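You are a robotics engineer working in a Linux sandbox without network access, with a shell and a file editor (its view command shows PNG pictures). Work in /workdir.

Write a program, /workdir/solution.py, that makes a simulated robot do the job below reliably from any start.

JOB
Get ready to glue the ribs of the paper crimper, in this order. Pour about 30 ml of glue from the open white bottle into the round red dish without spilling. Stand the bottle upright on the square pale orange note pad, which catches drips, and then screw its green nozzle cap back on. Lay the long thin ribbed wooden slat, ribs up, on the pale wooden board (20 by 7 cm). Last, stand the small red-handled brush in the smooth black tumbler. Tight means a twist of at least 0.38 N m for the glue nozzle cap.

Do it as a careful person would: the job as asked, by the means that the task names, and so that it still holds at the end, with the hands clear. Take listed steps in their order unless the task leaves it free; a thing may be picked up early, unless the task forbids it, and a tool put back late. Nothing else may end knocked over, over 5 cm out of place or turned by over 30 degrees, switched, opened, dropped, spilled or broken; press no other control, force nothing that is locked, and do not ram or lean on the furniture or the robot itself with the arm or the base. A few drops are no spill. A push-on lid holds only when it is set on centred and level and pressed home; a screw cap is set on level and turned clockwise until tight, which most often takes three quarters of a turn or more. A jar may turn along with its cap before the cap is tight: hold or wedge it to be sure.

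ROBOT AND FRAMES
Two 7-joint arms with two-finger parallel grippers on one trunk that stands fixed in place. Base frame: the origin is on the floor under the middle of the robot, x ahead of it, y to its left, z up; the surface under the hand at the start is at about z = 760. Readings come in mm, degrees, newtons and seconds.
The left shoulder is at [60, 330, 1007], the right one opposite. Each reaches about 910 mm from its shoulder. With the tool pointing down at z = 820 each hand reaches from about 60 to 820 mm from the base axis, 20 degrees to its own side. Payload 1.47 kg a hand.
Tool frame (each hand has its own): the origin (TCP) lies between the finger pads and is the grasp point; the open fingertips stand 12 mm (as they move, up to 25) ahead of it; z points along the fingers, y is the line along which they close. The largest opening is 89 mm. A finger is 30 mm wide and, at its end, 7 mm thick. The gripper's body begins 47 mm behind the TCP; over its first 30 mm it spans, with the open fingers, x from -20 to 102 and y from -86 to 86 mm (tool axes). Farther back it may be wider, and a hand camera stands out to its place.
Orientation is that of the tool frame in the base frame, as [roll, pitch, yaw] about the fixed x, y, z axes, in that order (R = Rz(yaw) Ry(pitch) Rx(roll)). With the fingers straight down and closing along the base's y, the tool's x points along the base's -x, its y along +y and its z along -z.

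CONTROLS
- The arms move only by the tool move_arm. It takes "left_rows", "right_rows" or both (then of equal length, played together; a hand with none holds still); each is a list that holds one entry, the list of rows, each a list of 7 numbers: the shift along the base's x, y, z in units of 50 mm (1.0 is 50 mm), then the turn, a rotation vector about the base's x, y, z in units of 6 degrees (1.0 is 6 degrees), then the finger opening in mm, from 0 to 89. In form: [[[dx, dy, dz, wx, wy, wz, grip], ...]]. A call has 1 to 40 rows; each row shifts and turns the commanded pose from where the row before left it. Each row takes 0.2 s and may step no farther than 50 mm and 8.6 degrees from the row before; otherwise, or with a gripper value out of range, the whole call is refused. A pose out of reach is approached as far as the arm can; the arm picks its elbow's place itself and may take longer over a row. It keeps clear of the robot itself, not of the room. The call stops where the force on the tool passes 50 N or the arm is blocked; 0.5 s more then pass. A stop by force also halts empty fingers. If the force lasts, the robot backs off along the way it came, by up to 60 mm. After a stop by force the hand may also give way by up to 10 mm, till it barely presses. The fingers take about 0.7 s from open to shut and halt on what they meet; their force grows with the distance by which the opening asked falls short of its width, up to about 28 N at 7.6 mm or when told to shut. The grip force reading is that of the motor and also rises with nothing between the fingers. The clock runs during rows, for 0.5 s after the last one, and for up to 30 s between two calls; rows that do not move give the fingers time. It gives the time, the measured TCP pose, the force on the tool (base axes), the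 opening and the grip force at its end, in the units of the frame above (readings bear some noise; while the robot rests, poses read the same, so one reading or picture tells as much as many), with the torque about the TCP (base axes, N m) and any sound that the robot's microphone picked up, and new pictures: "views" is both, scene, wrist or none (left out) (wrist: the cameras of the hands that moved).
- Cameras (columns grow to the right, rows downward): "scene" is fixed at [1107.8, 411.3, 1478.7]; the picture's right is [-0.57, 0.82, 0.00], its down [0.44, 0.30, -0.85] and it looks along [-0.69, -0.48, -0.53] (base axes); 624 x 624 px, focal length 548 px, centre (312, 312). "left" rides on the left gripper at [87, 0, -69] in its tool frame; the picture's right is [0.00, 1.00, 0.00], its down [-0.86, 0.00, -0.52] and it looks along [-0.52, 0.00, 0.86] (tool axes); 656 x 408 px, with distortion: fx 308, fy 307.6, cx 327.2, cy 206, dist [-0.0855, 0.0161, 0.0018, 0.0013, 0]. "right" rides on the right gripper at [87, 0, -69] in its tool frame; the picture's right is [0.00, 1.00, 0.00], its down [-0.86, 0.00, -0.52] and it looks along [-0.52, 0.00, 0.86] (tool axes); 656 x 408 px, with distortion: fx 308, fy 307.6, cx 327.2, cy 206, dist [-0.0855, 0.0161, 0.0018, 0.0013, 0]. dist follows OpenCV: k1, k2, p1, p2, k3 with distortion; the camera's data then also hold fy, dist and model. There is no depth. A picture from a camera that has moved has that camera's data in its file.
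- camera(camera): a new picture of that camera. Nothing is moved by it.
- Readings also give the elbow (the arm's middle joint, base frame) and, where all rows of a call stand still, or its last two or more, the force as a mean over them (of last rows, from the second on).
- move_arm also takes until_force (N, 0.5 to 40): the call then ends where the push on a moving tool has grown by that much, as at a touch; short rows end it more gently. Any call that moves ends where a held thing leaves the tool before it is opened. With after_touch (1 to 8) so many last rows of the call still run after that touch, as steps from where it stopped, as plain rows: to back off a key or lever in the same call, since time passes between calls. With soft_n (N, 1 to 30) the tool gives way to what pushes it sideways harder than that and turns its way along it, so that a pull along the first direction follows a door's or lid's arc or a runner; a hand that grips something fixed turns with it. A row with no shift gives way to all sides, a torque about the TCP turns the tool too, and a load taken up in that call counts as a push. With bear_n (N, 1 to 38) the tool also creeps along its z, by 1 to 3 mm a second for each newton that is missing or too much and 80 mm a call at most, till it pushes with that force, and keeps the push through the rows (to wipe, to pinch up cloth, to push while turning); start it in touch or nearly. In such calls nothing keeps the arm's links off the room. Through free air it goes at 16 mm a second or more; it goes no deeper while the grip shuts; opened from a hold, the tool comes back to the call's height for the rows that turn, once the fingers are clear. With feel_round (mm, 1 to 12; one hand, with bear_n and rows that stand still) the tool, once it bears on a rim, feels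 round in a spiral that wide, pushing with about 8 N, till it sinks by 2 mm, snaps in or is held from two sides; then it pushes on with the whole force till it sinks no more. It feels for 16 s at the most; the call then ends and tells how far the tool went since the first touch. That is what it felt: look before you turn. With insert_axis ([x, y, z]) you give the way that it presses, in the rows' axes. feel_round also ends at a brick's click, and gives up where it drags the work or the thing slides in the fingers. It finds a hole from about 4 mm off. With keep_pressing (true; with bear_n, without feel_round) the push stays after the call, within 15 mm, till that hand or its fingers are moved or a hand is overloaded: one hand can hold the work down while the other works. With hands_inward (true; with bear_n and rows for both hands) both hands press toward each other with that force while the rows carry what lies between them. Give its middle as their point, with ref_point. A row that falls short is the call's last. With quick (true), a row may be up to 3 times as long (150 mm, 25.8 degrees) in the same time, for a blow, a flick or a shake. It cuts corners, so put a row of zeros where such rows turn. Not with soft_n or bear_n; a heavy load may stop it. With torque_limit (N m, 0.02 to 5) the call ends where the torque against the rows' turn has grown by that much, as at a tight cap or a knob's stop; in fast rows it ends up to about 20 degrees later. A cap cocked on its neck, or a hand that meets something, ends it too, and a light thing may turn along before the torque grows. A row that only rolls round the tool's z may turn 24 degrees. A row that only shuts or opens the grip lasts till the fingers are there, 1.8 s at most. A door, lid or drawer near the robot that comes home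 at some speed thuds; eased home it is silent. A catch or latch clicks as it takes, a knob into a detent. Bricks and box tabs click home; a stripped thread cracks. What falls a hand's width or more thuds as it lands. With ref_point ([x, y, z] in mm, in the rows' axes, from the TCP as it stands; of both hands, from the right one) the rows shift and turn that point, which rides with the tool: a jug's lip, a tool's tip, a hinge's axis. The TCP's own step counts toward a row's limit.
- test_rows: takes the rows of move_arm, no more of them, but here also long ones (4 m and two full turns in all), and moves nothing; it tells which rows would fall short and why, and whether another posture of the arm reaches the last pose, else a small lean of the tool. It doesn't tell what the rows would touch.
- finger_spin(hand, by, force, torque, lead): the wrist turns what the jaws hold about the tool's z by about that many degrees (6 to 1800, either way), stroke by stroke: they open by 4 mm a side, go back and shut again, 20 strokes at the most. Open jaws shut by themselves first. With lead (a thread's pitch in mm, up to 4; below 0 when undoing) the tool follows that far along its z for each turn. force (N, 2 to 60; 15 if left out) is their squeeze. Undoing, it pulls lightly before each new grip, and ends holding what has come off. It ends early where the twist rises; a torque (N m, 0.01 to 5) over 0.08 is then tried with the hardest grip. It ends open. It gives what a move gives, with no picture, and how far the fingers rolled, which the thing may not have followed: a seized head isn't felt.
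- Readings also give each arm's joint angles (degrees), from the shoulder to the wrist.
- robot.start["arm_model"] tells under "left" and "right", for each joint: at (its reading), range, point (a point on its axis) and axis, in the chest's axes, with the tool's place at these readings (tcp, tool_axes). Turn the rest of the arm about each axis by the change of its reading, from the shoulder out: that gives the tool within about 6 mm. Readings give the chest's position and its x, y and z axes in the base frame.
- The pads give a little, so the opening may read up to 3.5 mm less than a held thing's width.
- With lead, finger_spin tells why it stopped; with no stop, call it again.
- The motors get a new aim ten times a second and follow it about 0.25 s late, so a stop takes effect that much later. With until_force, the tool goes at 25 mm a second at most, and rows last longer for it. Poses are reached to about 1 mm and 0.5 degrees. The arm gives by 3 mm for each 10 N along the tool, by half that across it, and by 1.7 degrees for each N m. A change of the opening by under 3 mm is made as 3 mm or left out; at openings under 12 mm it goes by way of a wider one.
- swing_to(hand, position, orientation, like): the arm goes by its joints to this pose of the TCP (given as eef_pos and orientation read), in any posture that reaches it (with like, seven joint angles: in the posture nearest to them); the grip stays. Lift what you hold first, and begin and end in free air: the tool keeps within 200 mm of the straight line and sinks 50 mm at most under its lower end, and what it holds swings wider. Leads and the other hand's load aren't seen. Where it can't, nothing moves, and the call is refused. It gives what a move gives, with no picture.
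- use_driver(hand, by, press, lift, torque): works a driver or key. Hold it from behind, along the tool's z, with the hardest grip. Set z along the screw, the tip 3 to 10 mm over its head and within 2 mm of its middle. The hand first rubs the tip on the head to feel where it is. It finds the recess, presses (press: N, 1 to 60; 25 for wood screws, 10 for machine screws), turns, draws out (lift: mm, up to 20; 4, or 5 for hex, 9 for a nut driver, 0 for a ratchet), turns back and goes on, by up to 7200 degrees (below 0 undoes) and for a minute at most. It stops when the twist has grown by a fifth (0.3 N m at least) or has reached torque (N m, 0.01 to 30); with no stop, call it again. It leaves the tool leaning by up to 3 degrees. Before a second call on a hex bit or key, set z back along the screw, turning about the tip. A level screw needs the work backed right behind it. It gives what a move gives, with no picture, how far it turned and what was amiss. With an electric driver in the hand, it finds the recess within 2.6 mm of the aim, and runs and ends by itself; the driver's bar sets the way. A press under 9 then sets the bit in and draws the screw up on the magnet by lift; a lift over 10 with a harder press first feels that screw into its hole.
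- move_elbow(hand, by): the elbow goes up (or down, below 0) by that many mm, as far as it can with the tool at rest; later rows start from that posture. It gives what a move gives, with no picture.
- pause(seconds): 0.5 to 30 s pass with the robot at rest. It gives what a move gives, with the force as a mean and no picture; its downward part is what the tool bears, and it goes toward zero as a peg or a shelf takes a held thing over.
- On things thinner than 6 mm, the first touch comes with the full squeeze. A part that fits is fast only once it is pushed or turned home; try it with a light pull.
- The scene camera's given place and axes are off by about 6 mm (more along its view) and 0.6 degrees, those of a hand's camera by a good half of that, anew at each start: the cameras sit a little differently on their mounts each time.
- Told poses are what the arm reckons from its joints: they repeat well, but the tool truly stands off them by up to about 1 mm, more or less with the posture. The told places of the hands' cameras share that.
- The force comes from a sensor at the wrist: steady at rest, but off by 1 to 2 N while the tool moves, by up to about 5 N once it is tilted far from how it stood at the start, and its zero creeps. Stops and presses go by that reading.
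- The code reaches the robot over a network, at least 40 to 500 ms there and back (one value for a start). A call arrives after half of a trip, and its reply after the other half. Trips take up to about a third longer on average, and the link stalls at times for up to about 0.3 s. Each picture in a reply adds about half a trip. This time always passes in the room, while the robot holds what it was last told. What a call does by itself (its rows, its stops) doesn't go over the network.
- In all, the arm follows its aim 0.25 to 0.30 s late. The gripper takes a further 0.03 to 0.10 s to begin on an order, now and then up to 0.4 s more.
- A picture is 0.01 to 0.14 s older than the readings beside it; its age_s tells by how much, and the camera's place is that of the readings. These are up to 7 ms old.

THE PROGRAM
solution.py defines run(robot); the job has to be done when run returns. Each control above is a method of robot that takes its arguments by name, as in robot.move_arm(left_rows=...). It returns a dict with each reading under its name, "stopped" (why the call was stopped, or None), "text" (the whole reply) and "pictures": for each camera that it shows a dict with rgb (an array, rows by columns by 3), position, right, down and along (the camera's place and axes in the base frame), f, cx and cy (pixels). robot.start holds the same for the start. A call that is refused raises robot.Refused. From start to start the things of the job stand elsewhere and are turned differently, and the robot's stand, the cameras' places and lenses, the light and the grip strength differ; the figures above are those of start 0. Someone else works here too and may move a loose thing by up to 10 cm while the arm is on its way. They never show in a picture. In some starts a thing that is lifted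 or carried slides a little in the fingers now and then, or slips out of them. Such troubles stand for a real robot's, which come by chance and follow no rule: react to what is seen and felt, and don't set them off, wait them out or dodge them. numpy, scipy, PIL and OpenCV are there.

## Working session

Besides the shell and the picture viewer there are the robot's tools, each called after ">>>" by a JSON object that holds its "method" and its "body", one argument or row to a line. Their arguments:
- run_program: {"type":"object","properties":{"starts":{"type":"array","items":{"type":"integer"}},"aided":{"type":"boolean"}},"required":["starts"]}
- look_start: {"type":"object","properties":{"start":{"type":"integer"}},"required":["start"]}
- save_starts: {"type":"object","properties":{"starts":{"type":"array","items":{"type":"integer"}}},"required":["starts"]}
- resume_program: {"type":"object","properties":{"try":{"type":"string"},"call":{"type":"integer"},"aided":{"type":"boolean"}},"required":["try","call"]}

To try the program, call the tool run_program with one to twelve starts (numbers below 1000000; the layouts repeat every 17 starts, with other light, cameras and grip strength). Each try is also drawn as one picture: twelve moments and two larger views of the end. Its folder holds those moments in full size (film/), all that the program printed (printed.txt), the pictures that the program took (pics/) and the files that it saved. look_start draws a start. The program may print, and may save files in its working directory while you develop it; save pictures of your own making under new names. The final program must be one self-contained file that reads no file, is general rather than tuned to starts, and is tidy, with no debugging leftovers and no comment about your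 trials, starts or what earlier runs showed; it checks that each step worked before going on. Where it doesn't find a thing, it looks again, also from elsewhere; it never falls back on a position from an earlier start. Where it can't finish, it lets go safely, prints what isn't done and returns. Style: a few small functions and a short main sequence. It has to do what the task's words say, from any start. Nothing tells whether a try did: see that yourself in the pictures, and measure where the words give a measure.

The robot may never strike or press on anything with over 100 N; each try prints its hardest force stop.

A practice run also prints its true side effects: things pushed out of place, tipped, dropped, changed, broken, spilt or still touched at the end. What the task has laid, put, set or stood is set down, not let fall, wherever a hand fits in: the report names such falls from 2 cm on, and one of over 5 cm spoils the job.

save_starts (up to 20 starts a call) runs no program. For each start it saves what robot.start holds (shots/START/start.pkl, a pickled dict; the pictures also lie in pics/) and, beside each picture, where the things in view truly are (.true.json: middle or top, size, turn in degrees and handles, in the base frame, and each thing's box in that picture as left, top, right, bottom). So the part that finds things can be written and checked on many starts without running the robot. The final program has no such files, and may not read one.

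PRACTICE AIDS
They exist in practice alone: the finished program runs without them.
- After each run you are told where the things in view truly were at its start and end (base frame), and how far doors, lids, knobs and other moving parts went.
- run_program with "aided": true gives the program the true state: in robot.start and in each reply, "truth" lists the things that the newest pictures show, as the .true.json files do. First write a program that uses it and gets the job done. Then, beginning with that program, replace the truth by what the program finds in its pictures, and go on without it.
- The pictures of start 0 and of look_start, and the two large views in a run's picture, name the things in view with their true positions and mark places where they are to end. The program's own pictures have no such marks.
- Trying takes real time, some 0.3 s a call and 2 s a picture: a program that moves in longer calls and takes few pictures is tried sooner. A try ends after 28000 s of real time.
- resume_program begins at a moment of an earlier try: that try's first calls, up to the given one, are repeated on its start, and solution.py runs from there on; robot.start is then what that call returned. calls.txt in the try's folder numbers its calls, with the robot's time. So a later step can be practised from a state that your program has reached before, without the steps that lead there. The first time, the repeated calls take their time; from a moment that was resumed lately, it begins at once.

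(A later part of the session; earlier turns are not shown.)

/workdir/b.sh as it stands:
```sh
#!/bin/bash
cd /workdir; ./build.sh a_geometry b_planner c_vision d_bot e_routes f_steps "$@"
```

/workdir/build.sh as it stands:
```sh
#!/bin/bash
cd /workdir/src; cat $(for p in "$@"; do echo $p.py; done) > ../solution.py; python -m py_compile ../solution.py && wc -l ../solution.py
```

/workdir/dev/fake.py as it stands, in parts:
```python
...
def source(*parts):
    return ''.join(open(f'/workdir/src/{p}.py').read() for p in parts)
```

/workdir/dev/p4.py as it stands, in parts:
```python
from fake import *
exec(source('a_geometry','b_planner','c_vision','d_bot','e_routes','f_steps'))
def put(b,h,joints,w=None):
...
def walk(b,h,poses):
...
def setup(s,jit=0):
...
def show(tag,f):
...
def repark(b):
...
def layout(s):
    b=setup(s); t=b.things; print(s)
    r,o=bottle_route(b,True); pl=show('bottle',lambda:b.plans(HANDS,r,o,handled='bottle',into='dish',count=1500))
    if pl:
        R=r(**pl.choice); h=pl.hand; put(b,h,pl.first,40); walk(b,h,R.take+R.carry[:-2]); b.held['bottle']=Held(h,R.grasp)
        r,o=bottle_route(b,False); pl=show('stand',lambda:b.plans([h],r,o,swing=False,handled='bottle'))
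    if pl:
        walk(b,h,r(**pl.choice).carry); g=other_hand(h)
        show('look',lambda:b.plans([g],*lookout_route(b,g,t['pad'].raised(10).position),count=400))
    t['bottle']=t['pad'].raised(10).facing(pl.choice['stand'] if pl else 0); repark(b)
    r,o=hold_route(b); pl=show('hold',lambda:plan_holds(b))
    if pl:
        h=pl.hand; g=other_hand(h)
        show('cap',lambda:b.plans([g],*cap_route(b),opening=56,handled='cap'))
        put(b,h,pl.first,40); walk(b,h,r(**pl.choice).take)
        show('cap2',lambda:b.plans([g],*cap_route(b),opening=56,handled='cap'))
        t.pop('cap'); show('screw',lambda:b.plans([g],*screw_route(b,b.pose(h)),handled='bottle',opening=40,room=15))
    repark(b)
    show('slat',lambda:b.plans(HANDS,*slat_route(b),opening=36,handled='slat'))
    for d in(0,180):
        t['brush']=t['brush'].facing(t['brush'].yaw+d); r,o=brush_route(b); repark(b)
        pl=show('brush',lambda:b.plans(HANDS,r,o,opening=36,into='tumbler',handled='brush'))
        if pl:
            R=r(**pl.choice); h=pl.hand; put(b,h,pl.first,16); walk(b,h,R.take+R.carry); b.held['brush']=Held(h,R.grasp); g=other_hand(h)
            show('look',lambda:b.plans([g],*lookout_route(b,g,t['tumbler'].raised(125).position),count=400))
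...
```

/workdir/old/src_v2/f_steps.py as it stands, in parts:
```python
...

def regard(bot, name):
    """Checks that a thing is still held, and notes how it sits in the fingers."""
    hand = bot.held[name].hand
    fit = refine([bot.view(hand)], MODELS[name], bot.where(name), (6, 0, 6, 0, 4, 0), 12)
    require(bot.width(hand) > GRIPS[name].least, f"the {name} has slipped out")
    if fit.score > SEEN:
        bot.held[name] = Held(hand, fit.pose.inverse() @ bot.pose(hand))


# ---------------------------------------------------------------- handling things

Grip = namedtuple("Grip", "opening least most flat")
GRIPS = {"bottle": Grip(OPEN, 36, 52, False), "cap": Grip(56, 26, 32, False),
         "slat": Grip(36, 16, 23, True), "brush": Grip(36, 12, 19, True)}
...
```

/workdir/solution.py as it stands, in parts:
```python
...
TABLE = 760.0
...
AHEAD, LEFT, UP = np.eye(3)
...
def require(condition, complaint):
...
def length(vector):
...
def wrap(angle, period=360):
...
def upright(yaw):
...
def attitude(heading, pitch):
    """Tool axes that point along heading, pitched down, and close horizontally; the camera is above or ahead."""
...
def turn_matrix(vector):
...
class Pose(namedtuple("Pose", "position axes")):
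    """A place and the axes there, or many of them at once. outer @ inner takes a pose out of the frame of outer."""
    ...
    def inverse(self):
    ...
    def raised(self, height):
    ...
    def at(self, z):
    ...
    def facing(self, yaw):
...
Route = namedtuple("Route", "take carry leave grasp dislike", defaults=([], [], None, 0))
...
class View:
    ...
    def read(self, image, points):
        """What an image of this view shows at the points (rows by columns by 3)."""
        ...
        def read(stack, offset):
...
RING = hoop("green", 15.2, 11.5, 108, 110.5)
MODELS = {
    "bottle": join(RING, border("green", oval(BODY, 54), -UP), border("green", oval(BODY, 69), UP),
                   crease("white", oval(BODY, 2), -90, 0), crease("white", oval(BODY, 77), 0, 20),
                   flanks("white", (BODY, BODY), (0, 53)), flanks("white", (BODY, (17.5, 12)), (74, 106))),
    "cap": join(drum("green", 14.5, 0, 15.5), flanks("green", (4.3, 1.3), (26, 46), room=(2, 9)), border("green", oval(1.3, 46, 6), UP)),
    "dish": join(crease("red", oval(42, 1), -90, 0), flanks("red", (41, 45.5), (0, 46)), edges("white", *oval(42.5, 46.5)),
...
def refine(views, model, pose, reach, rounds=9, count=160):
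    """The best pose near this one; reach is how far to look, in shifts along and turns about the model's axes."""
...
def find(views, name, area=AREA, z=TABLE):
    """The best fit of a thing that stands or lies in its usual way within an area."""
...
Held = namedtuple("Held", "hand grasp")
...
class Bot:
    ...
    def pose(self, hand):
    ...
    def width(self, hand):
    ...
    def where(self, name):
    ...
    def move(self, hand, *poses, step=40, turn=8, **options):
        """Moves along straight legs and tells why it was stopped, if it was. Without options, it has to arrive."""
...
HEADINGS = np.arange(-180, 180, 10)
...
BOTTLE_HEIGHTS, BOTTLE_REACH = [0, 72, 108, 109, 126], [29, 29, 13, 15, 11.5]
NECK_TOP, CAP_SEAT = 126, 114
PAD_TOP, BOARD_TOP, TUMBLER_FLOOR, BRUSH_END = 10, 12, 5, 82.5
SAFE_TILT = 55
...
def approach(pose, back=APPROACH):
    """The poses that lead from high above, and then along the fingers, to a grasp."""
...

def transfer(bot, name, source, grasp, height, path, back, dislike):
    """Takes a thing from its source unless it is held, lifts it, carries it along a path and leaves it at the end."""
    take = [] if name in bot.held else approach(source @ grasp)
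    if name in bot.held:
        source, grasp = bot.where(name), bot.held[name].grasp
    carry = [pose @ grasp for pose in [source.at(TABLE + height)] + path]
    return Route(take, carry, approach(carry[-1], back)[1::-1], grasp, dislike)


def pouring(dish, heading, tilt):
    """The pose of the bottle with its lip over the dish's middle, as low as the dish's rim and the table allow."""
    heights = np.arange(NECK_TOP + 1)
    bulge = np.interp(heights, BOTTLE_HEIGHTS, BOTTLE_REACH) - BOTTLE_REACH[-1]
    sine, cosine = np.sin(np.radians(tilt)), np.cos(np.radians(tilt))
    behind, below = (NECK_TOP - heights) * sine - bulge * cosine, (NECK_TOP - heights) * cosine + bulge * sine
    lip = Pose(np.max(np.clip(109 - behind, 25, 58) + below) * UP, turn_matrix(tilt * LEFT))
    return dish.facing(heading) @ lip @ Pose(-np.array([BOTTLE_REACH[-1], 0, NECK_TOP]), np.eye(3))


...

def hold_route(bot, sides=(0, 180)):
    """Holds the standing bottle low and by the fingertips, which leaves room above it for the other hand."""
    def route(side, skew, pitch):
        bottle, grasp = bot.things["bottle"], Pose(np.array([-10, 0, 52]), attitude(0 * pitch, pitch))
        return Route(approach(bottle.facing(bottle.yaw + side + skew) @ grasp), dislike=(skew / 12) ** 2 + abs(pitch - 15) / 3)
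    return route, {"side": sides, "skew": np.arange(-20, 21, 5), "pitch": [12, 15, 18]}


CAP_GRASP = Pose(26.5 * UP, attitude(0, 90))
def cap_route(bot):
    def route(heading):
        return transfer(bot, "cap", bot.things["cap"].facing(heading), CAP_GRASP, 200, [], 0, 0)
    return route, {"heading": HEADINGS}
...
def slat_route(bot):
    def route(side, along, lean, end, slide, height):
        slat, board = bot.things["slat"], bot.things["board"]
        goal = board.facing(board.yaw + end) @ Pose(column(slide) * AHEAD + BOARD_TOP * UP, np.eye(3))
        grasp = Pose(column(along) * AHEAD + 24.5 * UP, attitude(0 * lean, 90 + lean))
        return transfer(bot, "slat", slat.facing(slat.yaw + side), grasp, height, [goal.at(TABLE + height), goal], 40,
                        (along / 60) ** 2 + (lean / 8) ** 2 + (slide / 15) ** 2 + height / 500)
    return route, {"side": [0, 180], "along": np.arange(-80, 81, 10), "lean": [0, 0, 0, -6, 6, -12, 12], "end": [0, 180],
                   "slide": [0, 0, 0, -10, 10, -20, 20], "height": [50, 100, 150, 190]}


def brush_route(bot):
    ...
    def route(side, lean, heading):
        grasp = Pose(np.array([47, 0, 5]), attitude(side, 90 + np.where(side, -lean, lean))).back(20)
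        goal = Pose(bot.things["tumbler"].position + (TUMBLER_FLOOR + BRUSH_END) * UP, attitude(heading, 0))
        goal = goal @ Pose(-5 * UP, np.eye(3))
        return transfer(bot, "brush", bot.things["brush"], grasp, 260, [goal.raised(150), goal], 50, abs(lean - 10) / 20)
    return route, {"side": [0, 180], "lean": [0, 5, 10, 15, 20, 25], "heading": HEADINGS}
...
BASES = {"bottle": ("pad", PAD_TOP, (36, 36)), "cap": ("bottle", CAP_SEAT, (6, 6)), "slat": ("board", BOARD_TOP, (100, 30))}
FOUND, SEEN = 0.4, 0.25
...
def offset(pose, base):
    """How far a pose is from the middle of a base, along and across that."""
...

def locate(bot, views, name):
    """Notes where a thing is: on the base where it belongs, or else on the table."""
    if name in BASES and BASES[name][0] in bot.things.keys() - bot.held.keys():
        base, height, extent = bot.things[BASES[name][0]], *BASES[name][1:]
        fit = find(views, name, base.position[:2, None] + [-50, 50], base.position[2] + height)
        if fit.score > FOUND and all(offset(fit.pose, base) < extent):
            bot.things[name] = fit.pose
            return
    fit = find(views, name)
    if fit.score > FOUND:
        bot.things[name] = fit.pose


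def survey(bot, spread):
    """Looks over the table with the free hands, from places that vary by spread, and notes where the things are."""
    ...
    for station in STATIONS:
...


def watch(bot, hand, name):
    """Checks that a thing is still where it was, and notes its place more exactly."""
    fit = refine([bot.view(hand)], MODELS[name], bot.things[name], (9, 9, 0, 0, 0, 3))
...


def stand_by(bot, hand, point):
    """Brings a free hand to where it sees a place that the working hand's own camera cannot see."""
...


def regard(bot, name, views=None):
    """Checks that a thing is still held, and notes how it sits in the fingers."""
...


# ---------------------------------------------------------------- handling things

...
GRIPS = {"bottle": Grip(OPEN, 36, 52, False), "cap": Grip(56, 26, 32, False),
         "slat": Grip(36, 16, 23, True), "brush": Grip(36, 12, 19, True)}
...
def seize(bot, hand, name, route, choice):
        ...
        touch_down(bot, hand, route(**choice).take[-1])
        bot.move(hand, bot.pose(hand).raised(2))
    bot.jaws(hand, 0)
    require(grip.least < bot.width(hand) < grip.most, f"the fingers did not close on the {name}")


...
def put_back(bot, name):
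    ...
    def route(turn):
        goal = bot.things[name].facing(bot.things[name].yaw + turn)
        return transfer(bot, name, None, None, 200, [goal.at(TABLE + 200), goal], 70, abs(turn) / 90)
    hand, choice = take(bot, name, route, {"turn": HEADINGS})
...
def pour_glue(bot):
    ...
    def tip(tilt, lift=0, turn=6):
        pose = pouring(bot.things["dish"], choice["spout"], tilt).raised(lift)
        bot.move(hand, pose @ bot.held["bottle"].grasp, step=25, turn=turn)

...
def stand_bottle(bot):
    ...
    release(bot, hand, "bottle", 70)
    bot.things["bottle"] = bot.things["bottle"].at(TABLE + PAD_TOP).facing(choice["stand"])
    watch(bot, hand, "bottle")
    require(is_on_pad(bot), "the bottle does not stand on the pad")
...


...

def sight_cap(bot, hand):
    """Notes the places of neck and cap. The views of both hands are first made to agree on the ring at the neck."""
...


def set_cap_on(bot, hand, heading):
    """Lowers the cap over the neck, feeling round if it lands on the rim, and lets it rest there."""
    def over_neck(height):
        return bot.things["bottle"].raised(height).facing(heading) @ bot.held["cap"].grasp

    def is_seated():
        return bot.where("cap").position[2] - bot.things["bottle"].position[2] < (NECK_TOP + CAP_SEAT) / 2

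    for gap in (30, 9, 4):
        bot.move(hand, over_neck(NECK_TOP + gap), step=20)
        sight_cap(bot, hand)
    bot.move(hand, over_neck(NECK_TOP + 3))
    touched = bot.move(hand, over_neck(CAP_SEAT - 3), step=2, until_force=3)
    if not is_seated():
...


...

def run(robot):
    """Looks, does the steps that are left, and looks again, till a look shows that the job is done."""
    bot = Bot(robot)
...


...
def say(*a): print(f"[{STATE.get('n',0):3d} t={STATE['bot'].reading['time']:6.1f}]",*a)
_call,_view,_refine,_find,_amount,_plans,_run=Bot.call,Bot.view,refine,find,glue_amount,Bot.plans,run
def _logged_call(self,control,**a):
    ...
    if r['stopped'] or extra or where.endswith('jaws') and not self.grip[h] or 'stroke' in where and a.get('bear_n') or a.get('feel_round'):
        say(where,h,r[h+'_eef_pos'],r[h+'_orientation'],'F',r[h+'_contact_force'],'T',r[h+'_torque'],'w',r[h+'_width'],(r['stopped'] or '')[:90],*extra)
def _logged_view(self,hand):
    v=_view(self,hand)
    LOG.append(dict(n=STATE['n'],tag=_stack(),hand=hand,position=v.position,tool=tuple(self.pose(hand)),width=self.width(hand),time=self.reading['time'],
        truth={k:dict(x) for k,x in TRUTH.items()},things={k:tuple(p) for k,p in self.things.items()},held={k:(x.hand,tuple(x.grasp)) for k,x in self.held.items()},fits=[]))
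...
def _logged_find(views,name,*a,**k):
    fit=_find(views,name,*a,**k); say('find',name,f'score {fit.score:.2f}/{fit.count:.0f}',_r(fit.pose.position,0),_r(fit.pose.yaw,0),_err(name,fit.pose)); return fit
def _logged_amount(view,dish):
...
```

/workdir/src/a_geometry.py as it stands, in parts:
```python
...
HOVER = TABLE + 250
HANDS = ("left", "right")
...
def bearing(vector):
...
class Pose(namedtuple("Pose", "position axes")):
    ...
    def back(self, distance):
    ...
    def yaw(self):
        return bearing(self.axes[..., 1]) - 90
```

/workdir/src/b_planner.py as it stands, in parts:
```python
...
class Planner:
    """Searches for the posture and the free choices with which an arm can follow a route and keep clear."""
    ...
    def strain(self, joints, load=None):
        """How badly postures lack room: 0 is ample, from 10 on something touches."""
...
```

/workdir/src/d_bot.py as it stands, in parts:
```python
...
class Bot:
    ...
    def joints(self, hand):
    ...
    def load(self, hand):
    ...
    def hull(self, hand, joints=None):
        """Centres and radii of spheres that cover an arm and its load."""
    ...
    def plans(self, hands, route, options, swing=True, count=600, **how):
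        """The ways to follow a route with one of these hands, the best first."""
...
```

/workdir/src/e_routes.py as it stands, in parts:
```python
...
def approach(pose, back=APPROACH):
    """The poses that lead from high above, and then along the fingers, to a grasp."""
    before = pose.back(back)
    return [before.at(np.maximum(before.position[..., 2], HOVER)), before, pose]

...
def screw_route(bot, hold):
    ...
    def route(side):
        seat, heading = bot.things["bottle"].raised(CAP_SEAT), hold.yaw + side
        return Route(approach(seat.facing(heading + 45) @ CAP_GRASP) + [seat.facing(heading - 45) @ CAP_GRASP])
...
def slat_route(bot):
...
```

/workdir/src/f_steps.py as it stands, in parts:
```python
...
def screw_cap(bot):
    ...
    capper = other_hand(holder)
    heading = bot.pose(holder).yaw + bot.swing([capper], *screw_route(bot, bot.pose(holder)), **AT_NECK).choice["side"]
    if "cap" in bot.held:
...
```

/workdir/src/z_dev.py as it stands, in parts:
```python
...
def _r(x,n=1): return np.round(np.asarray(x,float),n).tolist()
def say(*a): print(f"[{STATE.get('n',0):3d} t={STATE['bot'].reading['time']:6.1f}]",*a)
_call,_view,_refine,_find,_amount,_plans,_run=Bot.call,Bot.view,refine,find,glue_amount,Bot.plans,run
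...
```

```bash
cd /workdir && cat > dev/ed.py <<'E'
def sub(path, *pairs):
    path='/workdir/src/'+path+'.py'; s=open(path).read()
    for a,b in pairs:
        assert s.count(a)==1,(path,a,s.count(a))
        s=s.replace(a,b)
    open(path,'w').write(s)
def cut(path,start,end,new):
    path='/workdir/src/'+path+'.py'; s=open(path).read()
    i=s.index(start); j=s.index(end,i) if end else len(s)
    open(path,'w').write(s[:i]+new+s[j:])
E
cat > dev/chk.py <<'E'
import ast,builtins,collections
src=open('/workdir/solution.py').read(); t=ast.parse(src)
defined=set(dir(builtins)); used=collections.Counter()
for n in ast.walk(t):
    if isinstance(n,(ast.FunctionDef,ast.ClassDef)): defined.add(n.name)
    if isinstance(n,ast.Name) and isinstance(n.ctx,ast.Store): defined.add(n.id)
    if isinstance(n,ast.Name) and isinstance(n.ctx,ast.Load): used[n.id]+=1
    if isinstance(n,ast.Attribute): used[n.attr]+=1
    if isinstance(n,ast.arg): defined.add(n.arg)
    if isinstance(n,ast.alias): defined.add((n.asname or n.name).split('.')[0])
    if isinstance(n,ast.ExceptHandler) and n.name: defined.add(n.name)
print('undefined',{n.id for n in ast.walk(t) if isinstance(n,ast.Name) and n.id not in defined})
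top=[n.name for n in t.body if isinstance(n,(ast.FunctionDef,ast.ClassDef))]+[x.id for n in t.body if isinstance(n,ast.Assign) for y in n.targets for x in ast.walk(y) if isinstance(x,ast.Name)]
print('unused',[n for n in top if not used[n]])
E
cd dev && python - <<'E'
from ed import *
cut('e_routes','def pouring(','def hold_route','''def pouring(dish, heading, tilt, skew):
    """The pose of the bottle with its lip over the dish's middle, as low as the dish's rim and the table allow."""
    heights = np.arange(NECK_TOP + 1)
    bulge = np.interp(heights, BOTTLE_HEIGHTS, BOTTLE_REACH) - BOTTLE_REACH[-1]
    sine, cosine = np.sin(np.radians(tilt)), np.cos(np.radians(tilt))
    behind, below = (NECK_TOP - heights) * sine - bulge * cosine, (NECK_TOP - heights) * cosine + bulge * sine
    lip = Pose(np.max(np.clip(109 - behind, 25, 58) + below) * UP, turn_matrix(tilt * LEFT))
    return dish.facing(heading) @ lip @ Pose(-np.array([BOTTLE_REACH[-1], 0, NECK_TOP]), upright(-skew))


def bottle_route(bot, by_dish):
    """Takes the bottle across its flat sides, and carries it to the pad, straight or by way of the dish."""
    def route(side, skew, pitch, spout, stand):
        source, grasp = hold_of(bot, "bottle", Pose(56 * UP, attitude(side + skew, pitch)))
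        goal, path, heading = bot.things["pad"].raised(PAD_TOP).facing(stand - grasp.yaw), [], (source @ grasp).yaw
        if by_dish:
            path = [pouring(bot.things["dish"], spout, tilt, grasp.yaw) for tilt in (0, SAFE_TILT, SAFE_TILT, 80, 105)]
            path[:2] = path[0].at(TABLE + 150), path[1].raised(40)
            path += path[2::-1]
        turns = abs(wrap(spout - heading)) + abs(wrap(stand - spout)) if by_dish else abs(wrap(stand - heading))
        return transfer(bot, "bottle", grasp, 150, path + [goal.at(TABLE + 150), goal], 70,
                        (skew / 20) ** 2 + abs(pitch - 25) / 30 + turns / 600)
    return route, {"side": [0, 180], "skew": np.arange(-30, 31, 5), "pitch": [20, 25, 30, 35], "spout": HEADINGS, "stand": HEADINGS}


''')
cut('e_routes','def transfer(','def pouring(','''def hold_of(bot, name, grasp):
    """Where a thing is, and the tool's pose in its frame: this one, unless it is held already."""
    return bot.where(name), bot.held[name].grasp if name in bot.held else grasp


def transfer(bot, name, grasp, height, path, back, dislike):
    """Takes a thing unless it is held, lifts it, carries it along a path and leaves it at the end."""
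    source, grasp = hold_of(bot, name, grasp)
    carry = [pose @ grasp for pose in [source.at(TABLE + height)] + path]
    return Route([] if name in bot.held else approach(source @ grasp), carry, approach(carry[-1], back)[1::-1], grasp, dislike)


''')
sub('e_routes',
 ('''"skew": np.arange(-20, 21, 5), "pitch": [12, 15, 18]}''','''"skew": np.arange(-30, 31, 5), "pitch": [12, 15, 18]}'''),
 ('''transfer(bot, "cap", bot.things["cap"].facing(heading), CAP_GRASP, 200, [], 0, 0)''','''transfer(bot, "cap", Pose(0 * UP, upright(heading)) @ CAP_GRASP, 200, [], 0, 0)'''),
 ('''        slat, board = bot.things["slat"], bot.things["board"]
''','''        board = bot.things["board"]
'''),
 ('''attitude(0 * lean, 90 + lean))
        return transfer(bot, "slat", slat.facing(slat.yaw + side), grasp, height,''','''attitude(side, 90 + lean))
        return transfer(bot, "slat", grasp, height,'''),
 ('''(along / 60) ** 2 + (lean / 8) ** 2 + (slide / 15) ** 2 + height / 500)''','''(along / 60) ** 2 + abs(lean) / 3 + (slide / 15) ** 2 + height / 100)'''),
 ('''"lean": [0, 0, 0, -6, 6, -12, 12]''','''"lean": [0, 0, 0, -3, 3, -6, 6, -12, 12]'''),
 ('''"height": [50, 100, 150, 190]}''','''"height": [30, 60, 100, 150, 190]}'''),
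 ('''transfer(bot, "brush", bot.things["brush"], grasp, 260,''','''transfer(bot, "brush", grasp, 260,'''))
cut('f_steps','def locate(','def survey(','''def locate(bot, views, name):
    """Notes where a thing is: on the base where it belongs, or else on the table."""
    fit = find(views, name)
    if name in BASES and BASES[name][0] in bot.things.keys() - bot.held.keys():
        base, height, extent = bot.things[BASES[name][0]], *BASES[name][1:]
        on_top = find(views, name, base.position[:2, None] + [-50, 50], base.position[2] + height)
        if on_top.score > max(SEEN, 0.8 * fit.score) and all(offset(on_top.pose, base) < extent):
            bot.things[name] = on_top.pose
            return
    if fit.score > FOUND:
        bot.things[name] = fit.pose


''')
cut('f_steps','def watch(','def stand_by(','''def watch(bot, hand, name, slack=7):
    """Checks that a thing is still where it was, and notes its place more exactly."""
    fit = refine([bot.view(hand)], MODELS[name], bot.things[name], (9, 9, 0, 0, 0, 3))
    require(fit.score > SEEN and length(offset(fit.pose, bot.things[name])) < slack, f"the {name} is not where it was")
    bot.things[name] = fit.pose


''')
cut('f_steps','def regard(','# ---------------------------------------------------------------- handling','''def regard(bot, name):
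    """Checks that a thing is still held, and notes how it sits in the fingers; gives the view."""
    hand = bot.held[name].hand
    view = bot.view(hand)
    require(bot.width(hand) > GRIPS[name].least, f"the {name} has slipped out")
    slid, swung = (refine([view], MODELS[name], bot.where(name), (6, 3, 6, 0, tilt, 0), 12) for tilt in (0, 12))
    fit = swung if swung.score > slid.score + 0.06 else slid
    if fit.score > SEEN:
        bot.held[name] = Held(hand, fit.pose.inverse() @ bot.pose(hand))
    return view


''')
sub('f_steps',
 ('''        bot.move(hand, bot.pose(hand).raised(2))
''',''),
 ('''transfer(bot, name, None, None, 200,''','''transfer(bot, name, None, 200,'''),
 ('''        pose = pouring(bot.things["dish"], choice["spout"], tilt).raised(lift)
        bot.move(hand, pose @ bot.held["bottle"].grasp, step=25, turn=turn)''','''        grasp = bot.held["bottle"].grasp
        bot.move(hand, pouring(bot.things["dish"], choice["spout"], tilt, grasp.yaw).raised(lift) @ grasp, step=25, turn=turn)'''),
 ('''.at(TABLE + PAD_TOP).facing(choice["stand"])
    watch(bot, hand, "bottle")''','''.at(TABLE + PAD_TOP).facing(bot.things["bottle"].yaw)
    watch(bot, hand, "bottle", 12)'''),
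 ('''        watch(bot, hand, name)
    require(is_on_board''','''        watch(bot, hand, name, 12)
    require(is_on_board'''),
 ('''        return bot.things["bottle"].raised(height).facing(heading) @ bot.held["cap"].grasp
''','''        grasp = bot.held["cap"].grasp
        return bot.things["bottle"].raised(height).facing(heading - grasp.yaw) @ grasp
'''),
 ('''< (NECK_TOP + CAP_SEAT) / 2
''','''< NECK_TOP - 5
'''),
 ('''    for gap in (30, 9, 4):
        bot.move(hand, over_neck(NECK_TOP + gap), step=20)
        sight_cap(bot, hand)
    bot.move(hand, over_neck(NECK_TOP + 3))
''','''    for gap in (30, 10):
        bot.move(hand, over_neck(NECK_TOP + gap), step=20)
        ring = refine([regard(bot, "cap")], RING, bot.things["bottle"], (5, 5, 0, 0, 0, 0))
        require(ring.score > SEEN, "the bottle's neck does not show")
        bot.things["bottle"] = ring.pose
    bot.move(hand, over_neck(NECK_TOP + 5))
'''))
cut('f_steps','def sight_cap(','def set_cap_on(','')
sub('z_dev',('position=v.position,','position=v.position.copy(),'),('''(r['stopped'] or '')[:90]''','''(r['stopped'] or '').split('): ')[-1][:(200 if a.get('feel_round') else 32)]'''),
 ('''    fit=_find(views,name,*a,**k); say(''','''    fit=_find(views,name,*a,**k); say('''),
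 ('''def run(robot):
    _note''','''ROUNDS=4
def run(robot):
    _note'''))
E
cd .. && ./b.sh z_dev x4 && python dev/chk.py; grep -n "CAP_GRASP\|grasp.yaw" src/*.py
```

```text
1310 ../solution.py
undefined set()
unused []
src/e_routes.py:46:        goal, path, heading = bot.things["pad"].raised(PAD_TOP).facing(stand - grasp.yaw), [], (source @ grasp).yaw
src/e_routes.py:48:            path = [pouring(bot.things["dish"], spout, tilt, grasp.yaw) for tilt in (0, SAFE_TILT, SAFE_TILT, 80, 105)]
src/e_routes.py:65:CAP_GRASP = Pose(26.5 * UP, attitude(0, 90))
src/e_routes.py:70:        return transfer(bot, "cap", Pose(0 * UP, upright(heading)) @ CAP_GRASP, 200, [], 0, 0)
src/e_routes.py:78:        return Route(approach(seat.facing(heading + 45) @ CAP_GRASP) + [seat.facing(heading - 45) @ CAP_GRASP])
src/f_steps.py:176:        bot.move(hand, pouring(bot.things["dish"], choice["spout"], tilt, grasp.yaw).raised(lift) @ grasp, step=25, turn=turn)
src/f_steps.py:283:        return bot.things["bottle"].raised(height).facing(heading - grasp.yaw) @ grasp
src/f_steps.py:305:    start, end = (bot.things["cap"].raised(1).facing(heading + way * angle / 2) @ CAP_GRASP for way in (1, -1))
```

```bash
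cd /workdir/dev && python - <<'E'
from ed import *
sub('a_geometry',('''        return bearing(self.axes[..., 1]) - 90
''','''        return bearing(self.axes[..., 1]) - 90

    @property
    def heading(self):
        """Of a tool: the heading of its attitude."""
        return self.yaw + 180
'''))
sub('e_routes',('''.facing(stand - grasp.yaw), [], (source @ grasp).yaw''','''.facing(stand - grasp.heading), [], (source @ grasp).heading'''),
 ('spout, tilt, grasp.yaw)','spout, tilt, grasp.heading)'),('hold.yaw + side','hold.heading + side'))
sub('f_steps',('tilt, grasp.yaw)','tilt, grasp.heading)'),('heading - grasp.yaw','heading - grasp.heading'),('bot.pose(holder).yaw +','bot.pose(holder).heading +'))
E
export OMP_NUM_THREADS=1 OPENBLAS_NUM_THREADS=1; sed -i "s/t\['bottle'\]=t\['pad'\].raised(10).facing(pl.choice\['stand'\] if pl else 0)/t['bottle']=t['pad'].raised(10).facing(pl.choice['stand']-b.held['bottle'].grasp.heading if pl else 0)/" p4.py; (python p4.py 0 3 > /tmp/a.txt & python p4.py 2 5 > /tmp/b.txt; wait); cut -c1-150 /tmp/a.txt /tmp/b.txt; cd ..; ./b.sh z_dev x4 && python dev/chk.py
```

```text
0
  bottle  2.8s cost 0.84 right {'side': 180, 'skew': -5, 'pitch': 30, 'spout': 120, 'stand': 90} [  23   50  -27   54   67  119 -124]
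  stand   0.3s cost 0.02 right {'side': 180, 'skew': 0, 'pitch': 25, 'spout': -80, 'stand': 130} [  58  -11  -27  142   63   67 -127]
  look    0.2s cost 1.92 left {'heading': -130, 'pitch': 40, 'distance': 330} [ 134  -87 -107   59   -5  116 -109]
  hold    0.9s cost 0.94 right {'side': 180, 'skew': 0, 'pitch': 15} [ -13   54   53   75   32   88 -109]
  cap     0.2s cost 0.16 left {'heading': -160} [ 47   8   0 101   0  72 -23]
  cap2    0.2s cost 0.34 left {'heading': 110} [  13   10   38  101   -6   72 -108]
  screw   0.2s cost 0.57 left {'side': 180} [ -9 -16  34 123   9  70  21]
  slat    1.3s cost 0.63 right {'side': 0, 'along': -10, 'lean': 0, 'end': 180, 'slide': 0, 'height': 30} [  1  39   2  55  -1  86 -85]
  brush   1.6s cost 0.63 left {'side': 0, 'lean': 5, 'heading': 100} [66 30  2 69 -1 87 -4]
  look    0.2s cost 1.08 right {'heading': 60, 'pitch': 60, 'distance': 330} [ 72 -15 -14 150   2 -16  -6]
  brush   1.6s cost 0.45 right {'side': 0, 'lean': 10, 'heading': -170} [ 79 -31 -18 136 -17  82 -41]
  look    0.2s cost 1.01 left {'heading': -70, 'pitch': 60, 'distance': 330} [ -13  -28  -31  140   43   89 -118]
3
  bottle  2.1s cost 0.40 left {'side': 0, 'skew': 0, 'pitch': 25, 'spout': -80, 'stand': -70} [  -6   47   -7   61   70   87 -109]
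  stand   0.3s cost 0.14 left {'side': 180, 'skew': 0, 'pitch': 25, 'spout': 50, 'stand': -140} [ -11    0  -18  134   59   86 -137]
  look    0.2s cost 1.50 right {'heading': 80, 'pitch': 40, 'distance': 330} [ 111  -89 -109  155  -16   -7  -89]
  hold    2.7s cost 1.25 left {'side': 180, 'skew': 5, 'pitch': 15} [ 80   4  -9 127 -61  98 137]
  cap     0.2s cost 0.13 right {'heading': -40} [ 27  -3   3 113   0  70 -20]
  cap2    0.2s cost 0.13 right {'heading': -40} [ 37  -3  -7 113   0  70 -20]
  screw   0.5s cost 0.66 right {'side': 0} [ 36  36  27  62 -16  85 -31]
  slat    1.0s cost 6.05 right {'side': 180, 'along': 40, 'lean': 0, 'end': 180, 'slide': 10, 'height': 30} [ -4  46   9  43  -7  91 -78]
  brush   0.8s cost 0.18 right {'side': 0, 'lean': 10, 'heading': -130} [ 38  -2 -16 113 -11  71 -80]
  look    0.2s cost 1.12 left {'heading': -90, 'pitch': 40, 'distance': 330} [   4   23   -2  109   85   83 -131]
  brush   0.5s cost 0.19 right {'side': 0, 'lean': 10, 'heading': 140} [  9   3 -13 106  10  75  67]
  look    0.2s cost 1.11 left {'heading': -100, 'pitch': 60, 'distance': 330} [ -12   29   30   85   50   72 -103]
2
  bottle  2.6s cost 5.46 left {'side': 180, 'skew': -30, 'pitch': 35, 'spout': -110, 'stand': -110} [ 35   5 -19 120  83  25 -99]
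  stand   0.3s cost 0.03 left {'side': 0, 'skew': 0, 'pitch': 25, 'spout': -120, 'stand': -90} [  33  -20  -15  149   56   66 -123]
  look    0.2s cost 1.15 right {'heading': 100, 'pitch': 40, 'distance': 330} [ 70 -98 -99 125 -20  84 -92]
  hold    2.1s cost 1.02 right {'side': 0, 'skew': 0, 'pitch': 15} [  98  -38 -104  117   27   94 -122]
  cap     0.2s cost 0.17 left {'heading': -160} [ 17  17  31  91  -9  74 -21]
  cap2    0.2s cost 0.17 left {'heading': -160} [ 17  17  31  91  -9  74 -21]
  screw   0.5s cost 0.68 left {'side': 180} [ 72  18 -16  88   5  75  40]
  slat    0.6s cost 0.58 right {'side': 180, 'along': 0, 'lean': 0, 'end': 0, 'slide': 0, 'height': 30} [28 38 -5 57  3 85 35]
  brush   1.1s cost 0.43 right {'side': 180, 'lean': 5, 'heading': 140} [ 21 -38 -12 143 -12  72  55]
  look    0.2s cost 1.05 left {'heading': -80, 'pitch': 60, 'distance': 330} [  10  -12  -21  130   60   75 -115]
  brush   0.5s cost 0.18 right {'side': 0, 'lean': 10, 'heading': 140} [ 34  -9 -42 116  -1  79  33]
  look    0.2s cost 1.10 left {'heading': -100, 'pitch': 60, 'distance': 330} [ -16   12    4  102   54   95 -121]
5
  bottle  2.6s cost 0.39 left {'side': 180, 'skew': -5, 'pitch': 25, 'spout': -70, 'stand': -70} [ 68 -75 -72 153  -6  50 -75]
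  stand   0.3s cost 0.16 left {'side': 180, 'skew': -5, 'pitch': 25, 'spout': -60, 'stand': -130} [ 51 -76 -80 156 -13  44 -76]
  look    0.2s cost 1.37 right {'heading': 90, 'pitch': 40, 'distance': 330} [   6   21  -16  134   80   91 -155]
  hold    2.7s cost 1.04 left {'side': 180, 'skew': 0, 'pitch': 15} [ -29   39   38   88   42  100 -122]
  cap     0.2s cost 0.28 right {'heading': -170} [ 25  -6  13 116   1  70 118]
  cap2    0.2s cost 0.28 right {'heading': -170} [ 19  -6  18 116   2  70 117]
  screw   0.5s cost 0.63 right {'side': 180} [  5  17  45  94 -12  74 -49]
  slat    0.8s cost 9.82 left {'side': 0, 'along': 50, 'lean': 12, 'end': 0, 'slide': -10, 'height': 190} [  8  45  16  47   0  85 109]
  brush   0.6s cost 0.13 right {'side': 0, 'lean': 10, 'heading': -120} [ 29 -20   2 129  -5  79 -36]
  look    0.2s cost 1.09 left {'heading': -50, 'pitch': 60, 'distance': 330} [ 98 -32 -73 142 -19  -6 -18]
  brush   1.2s cost 0.90 right {'side': 180, 'lean': 5, 'heading': -70} [-95  82 138 144 -44 104  -7]
  look    0.2s cost 1.07 left {'heading': -30, 'pitch': 60, 'distance': 330} [  9 -13  28 147   7 -16   1]
1315 ../solution.py
undefined set()
unused []
```

```bash
cd /workdir/dev && export OMP_NUM_THREADS=1 OPENBLAS_NUM_THREADS=1; cat > p5.py <<'E'
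from p4 import *
for s in map(int,sys.argv[1:]):
    b=setup(s); t=b.things; t['bottle']=t['pad'].raised(10); t.pop('cap')
    print(s,{k:(t[k].position[:2].round().tolist(),round(float(t[k].yaw))) for k in('slat','board','tumbler','pad')})
    for i in range(2): show('slat',lambda:b.plans(HANDS,*slat_route(b),opening=36,handled='slat'))
E
(python p5.py 0 1 2 3 4 5 6 7 8 > /tmp/a.txt & python p5.py 9 10 11 12 13 14 15 16 > /tmp/b.txt; wait); cat /tmp/a.txt /tmp/b.txt | sed "s/'//g" | cut -c1-125
```

```text
0 {slat: ([708.0, -301.0], 87), board: ([561.0, -150.0], -259), tumbler: ([413.0, 241.0], 23), pad: ([420.0, 133.0], 2)}
  slat    1.4s cost 0.63 right {side: 0, along: -10, lean: 0, end: 0, slide: 0, height: 30} [  1  39   2  55  -1  86 -85]
  slat    1.3s cost 0.63 right {side: 0, along: -10, lean: 0, end: 180, slide: 0, height: 30} [ -3  39   9  55  -5  86 -83]
1 {slat: ([626.0, -251.0], -100), board: ([460.0, -284.0], 17), tumbler: ([716.0, 84.0], 50), pad: ([358.0, 28.0], 13)}
  slat    1.0s cost 0.54 right {side: 180, along: 10, lean: 0, end: 180, slide: 0, height: 30} [ 22  19 -18  86   6  76 -77]
  slat    1.1s cost 0.57 right {side: 0, along: 0, lean: 0, end: 0, slide: 0, height: 30} [ 10  19  -3  86   1  76 107]
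2 {slat: ([642.0, -54.0], -191), board: ([602.0, -236.0], 78), tumbler: ([510.0, 76.0], -185), pad: ([356.0, -150.0], -145)}
  slat    1.0s cost 0.60 right {side: 180, along: 10, lean: 0, end: 0, slide: 0, height: 30} [ 41  37 -26  61  15  85  30]
  slat    1.2s cost 0.60 right {side: 180, along: 0, lean: 0, end: 0, slide: 0, height: 30} [ 45  42 -38  56  24  88  26]
3 {slat: ([731.0, -294.0], -100), board: ([610.0, -298.0], 89), tumbler: ([586.0, -121.0], -191), pad: ([455.0, 165.0], -6)}
  slat    1.0s cost 6.05 right {side: 180, along: 50, lean: 0, end: 180, slide: 10, height: 30} [  5  46 -13  44  10  91 -85]
  slat    1.1s cost 6.07 right {side: 180, along: 50, lean: 0, end: 0, slide: -10, height: 30} [-12  47  25  44 -18  92 -75]
4 {slat: ([641.0, -245.0], -90), board: ([508.0, -302.0], 61), tumbler: ([731.0, 127.0], -14), pad: ([348.0, 133.0], -125)}
  slat    0.9s cost 0.51 right {side: 180, along: 0, lean: 0, end: 180, slide: 0, height: 30} [  1  23   9  81  -3  77 -80]
  slat    0.6s cost 0.58 right {side: 0, along: 0, lean: 0, end: 0, slide: 0, height: 30} [  2  23   8  81  -3  77 100]
5 {slat: ([701.0, 38.0], 90), board: ([527.0, -140.0], 85), tumbler: ([634.0, -48.0], -78), pad: ([458.0, 39.0], 85)}
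  slat    0.7s cost 9.93 left {side: 0, along: 50, lean: 12, end: 0, slide: 0, height: 150} [ -2  49  40  47 -19  86 116]
  slat    0.8s cost 9.75 left {side: 0, along: 40, lean: 12, end: 0, slide: 0, height: 150} [  8  46  17  45  -1  85 110]
6 {slat: ([668.0, -90.0], 84), board: ([526.0, -296.0], -242), tumbler: ([556.0, 125.0], 1), pad: ([257.0, -21.0], -27)}
  slat    1.1s cost 0.66 right {side: 0, along: -20, lean: 0, end: 0, slide: 0, height: 30} [ 14  38  11  57  -7  86 -61]
  slat    1.1s cost 0.66 right {side: 0, along: -20, lean: 0, end: 0, slide: 0, height: 30} [ 14  38  11  57  -7  86 -61]
7 {slat: ([785.0, -90.0], -166), board: ([594.0, -129.0], -89), tumbler: ([727.0, 94.0], 51), pad: ([370.0, -70.0], -21)}
  slat    0.7s cost 4.32 right {side: 180, along: 80, lean: -6, end: 180, slide: 0, height: 30} [20 39 -1 57  0 79  5]
  slat    0.7s cost 5.00 right {side: 180, along: 40, lean: -12, end: 0, slide: 0, height: 30} [20 40 -2 57  0 72  5]
8 {slat: ([678.0, -273.0], -91), board: ([559.0, -381.0], -230), tumbler: ([720.0, 56.0], -123), pad: ([306.0, 88.0], -266)}
  slat    1.2s cost 0.63 right {side: 0, along: 0, lean: 0, end: 180, slide: 0, height: 30} [ 27  34 -34  68  19  83  87]
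  slat    1.1s cost 0.62 right {side: 180, along: 0, lean: 0, end: 180, slide: 0, height: 30} [146 -58 -95  64 -58 100 -58]
9 {slat: ([677.0, -117.0], -84), board: ([505.0, -159.0], 5), tumbler: ([557.0, 105.0], -227), pad: ([262.0, -58.0], -228)}
  slat    1.2s cost 0.85 right {side: 0, along: 20, lean: 0, end: 0, slide: 0, height: 30} [ 18  39  -1  54   1  86 101]
  slat    1.4s cost 1.06 right {side: 180, along: 30, lean: 0, end: 180, slide: 0, height: 30} [ -7  47  49  54 -33  91 -66]
10 {slat: ([695.0, -120.0], -8), board: ([531.0, -286.0], -132), tumbler: ([565.0, 100.0], -70), pad: ([302.0, 9.0], 30)}
  slat    1.1s cost 0.82 right {side: 0, along: -30, lean: 0, end: 0, slide: 0, height: 30} [ 35  40 -28  58  18  87  19]
  slat    1.1s cost 0.83 right {side: 0, along: -30, lean: 0, end: 0, slide: 0, height: 30} [ 40  42 -39  57  25  88  16]
11 {slat: ([672.0, -131.0], -99), board: ([546.0, -136.0], -255), tumbler: ([775.0, 176.0], -249), pad: ([407.0, -134.0], -56
  slat    0.6s cost 0.57 right {side: 180, along: 0, lean: 0, end: 180, slide: 0, height: 30} [ 24  38 -11  57   6  85 -66]
  slat    1.2s cost 0.57 right {side: 180, along: 10, lean: 0, end: 180, slide: 0, height: 30} [  7  37  17  60 -10  85 -59]
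12 {slat: ([634.0, -108.0], -88), board: ([542.0, -325.0], -77), tumbler: ([566.0, 114.0], -65), pad: ([265.0, 144.0], -94)}
  slat    1.1s cost 0.56 right {side: 180, along: 0, lean: 0, end: 180, slide: 0, height: 30} [ 34  30 -19  70  10  81 -76]
  slat    1.2s cost 0.57 right {side: 180, along: -10, lean: 0, end: 0, slide: 0, height: 30} [ 23  30  -2  69   1  81 -71]
13 {slat: ([668.0, -140.0], 84), board: ([541.0, -76.0], -119), tumbler: ([709.0, 72.0], -21), pad: ([400.0, 50.0], 90)}
  slat    0.9s cost 0.58 right {side: 0, along: -10, lean: 0, end: 180, slide: 0, height: 30} [ 28  35 -19  62  11  84 -73]
  slat    1.2s cost 0.57 right {side: 0, along: -10, lean: 0, end: 180, slide: 0, height: 30} [ 21  34  -7  63   4  83 -70]
14 {slat: ([669.0, -172.0], -100), board: ([581.0, -327.0], -86), tumbler: ([651.0, 127.0], -93), pad: ([349.0, 40.0], -31)}
  slat    0.9s cost 0.58 right {side: 180, along: 10, lean: 0, end: 180, slide: 0, height: 30} [ 27  33 -21  66  12  83 -72]
  slat    0.9s cost 0.58 right {side: 180, along: 10, lean: 0, end: 180, slide: 0, height: 30} [ 27  33 -22  66  12  83 -72]
15 {slat: ([725.0, -251.0], -265), board: ([650.0, -241.0], -267), tumbler: ([552.0, 11.0], 79), pad: ([490.0, 210.0], -238)}
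  slat    0.9s cost 8.50 right {side: 0, along: -20, lean: 0, end: 0, slide: 0, height: 30} [  8  50  -9  37   7  94 -92]
  slat    0.9s cost 8.58 right {side: 180, along: -10, lean: 0, end: 180, slide: 0, height: 30} [ 5 50  2 37 -2 94 91]
16 {slat: ([651.0, -223.0], -261), board: ([528.0, -243.0], -251), tumbler: ([578.0, 127.0], -180), pad: ([442.0, 186.0], -23
  slat    1.3s cost 0.57 right {side: 0, along: 0, lean: 0, end: 180, slide: 0, height: 30} [ 26  27 -22  76  10  79 -94]
  slat    1.0s cost 0.57 right {side: 180, along: 0, lean: 0, end: 0, slide: 0, height: 30} [10 26  1 76  0 79 91]
```

```bash
cd /workdir/dev && export OMP_NUM_THREADS=1 OPENBLAS_NUM_THREADS=1; python - <<'E'
from ed import *
sub('e_routes',('''    before = pose.back(back)
    return [before.at(np.maximum(before.position[..., 2], HOVER)), before, pose]''','''    before = pose.back(back)
    return [Pose(before.position.clip((0, -999, HOVER), (620, 999, 9999)), pose.axes), before, pose]'''))
E
cat > p6.py <<'E'
from p4 import *
for s in map(int,sys.argv[1:]):
    b=setup(s); t=b.things; t['bottle']=t['pad'].raised(10); t.pop('cap'); r,o=slat_route(b)
    for h in HANDS:
        pl=show(f'{s}',lambda:b.plans([h],r,o,opening=36,handled='slat'))
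        if pl:
            R=r(**pl.choice); put(b,h,pl.first); P=Planner(b,h,opening=36,handled='slat'); o2=[]
            for g in R.take+R.carry+R.leave:
                walk(b,h,[g]); j=b.joints(h)[None]; o2.append((round(P.strain(j)[0],1),round(b.arms[h].hull(j,36)[2][0])))
            print('     ',[(float(a),c) for a,c in o2]); repark(b)
E
(python p6.py 3 5 > /tmp/a.txt & python p6.py 7 15 > /tmp/b.txt; wait); cat /tmp/a.txt /tmp/b.txt | sed "s/'//g" | cut -c1-135; python - <<'E'
import pickle
s=pickle.load(open('/workdir/shots/0/start.pkl','rb')); print(s['arm_model']['left']['range'])
E
```

```text
   3 FAIL 0.2363889217376709
  3       1.2s cost 3.70 right {side: 180, along: 10, lean: 0, end: 180, slide: 20, height: 30} [ 50  28 -62  88  25  79 -94]
      [(0.0, 548), (0.0, 610), (0.0, 599), (0.0, 601), (0.0, 485), (0.0, 483), (0.0, 487), (0.0, 538)]
  5       0.8s cost 4.61 left {side: 180, along: 50, lean: 0, end: 0, slide: 0, height: 150} [ 22  28   2  72  -1  80 -66]
      [(0.0, 590), (0.0, 622), (0.8, 610), (2.2, 634), (0.0, 582), (0.8, 557), (0.2, 561), (0.0, 609)]
   5 FAIL 0.3360326290130615
   7 FAIL 0.24693632125854492
  7       0.7s cost 2.28 right {side: 180, along: 80, lean: 0, end: 180, slide: 0, height: 30} [22 26  0 75  0 79  8]
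      [(0.0, 582), (0.0, 621), (0.0, 608), (0.0, 610), (0.0, 530), (0.0, 529), (0.0, 533), (0.0, 583)]
   15 FAIL 0.21674323081970215
  15      0.8s cost 0.54 right {side: 0, along: 0, lean: 0, end: 0, slide: 0, height: 30} [ 32  20 -29  87  10  76 -93]
      [(0.0, 550), (0.0, 608), (0.0, 596), (0.0, 598), (0.0, 526), (0.0, 524), (0.0, 528), (0.0, 552)]
[[-175.0, 175.0], [-116.0, 118.0], [-175.0, 175.0], [-3.0, 181.0], [-175.0, 175.0], [-95.0, 178.0], [-175.0, 175.0]]
```

```bash
cd /workdir; cat >> src/z_dev.py <<'E'
    print('.'*1500)
E
python - <<'E'
p='/workdir/src/z_dev.py'; s=open(p).read()
s=s.replace("    print('.'*1500)\n","")
s=s.replace("""def say(*a): print(f"[{STATE.get('n',0):3d} t={STATE['bot'].reading['time']:6.1f}]",*a)""","""TEXT=open('log.txt','w'); _print=print
def say(*a): _print(f"[{STATE.get('n',0):3d} t={STATE['bot'].reading['time']:6.1f}]",*a,file=TEXT,flush=True)
def print(*a): _print(f"[{STATE.get('n',0)}]",*a); _print(*a,file=TEXT,flush=True)""")
open(p,'w').write(s)
E
./b.sh z_dev x4 && python dev/chk.py
```

```text
1317 ../solution.py
undefined set()
unused []
```

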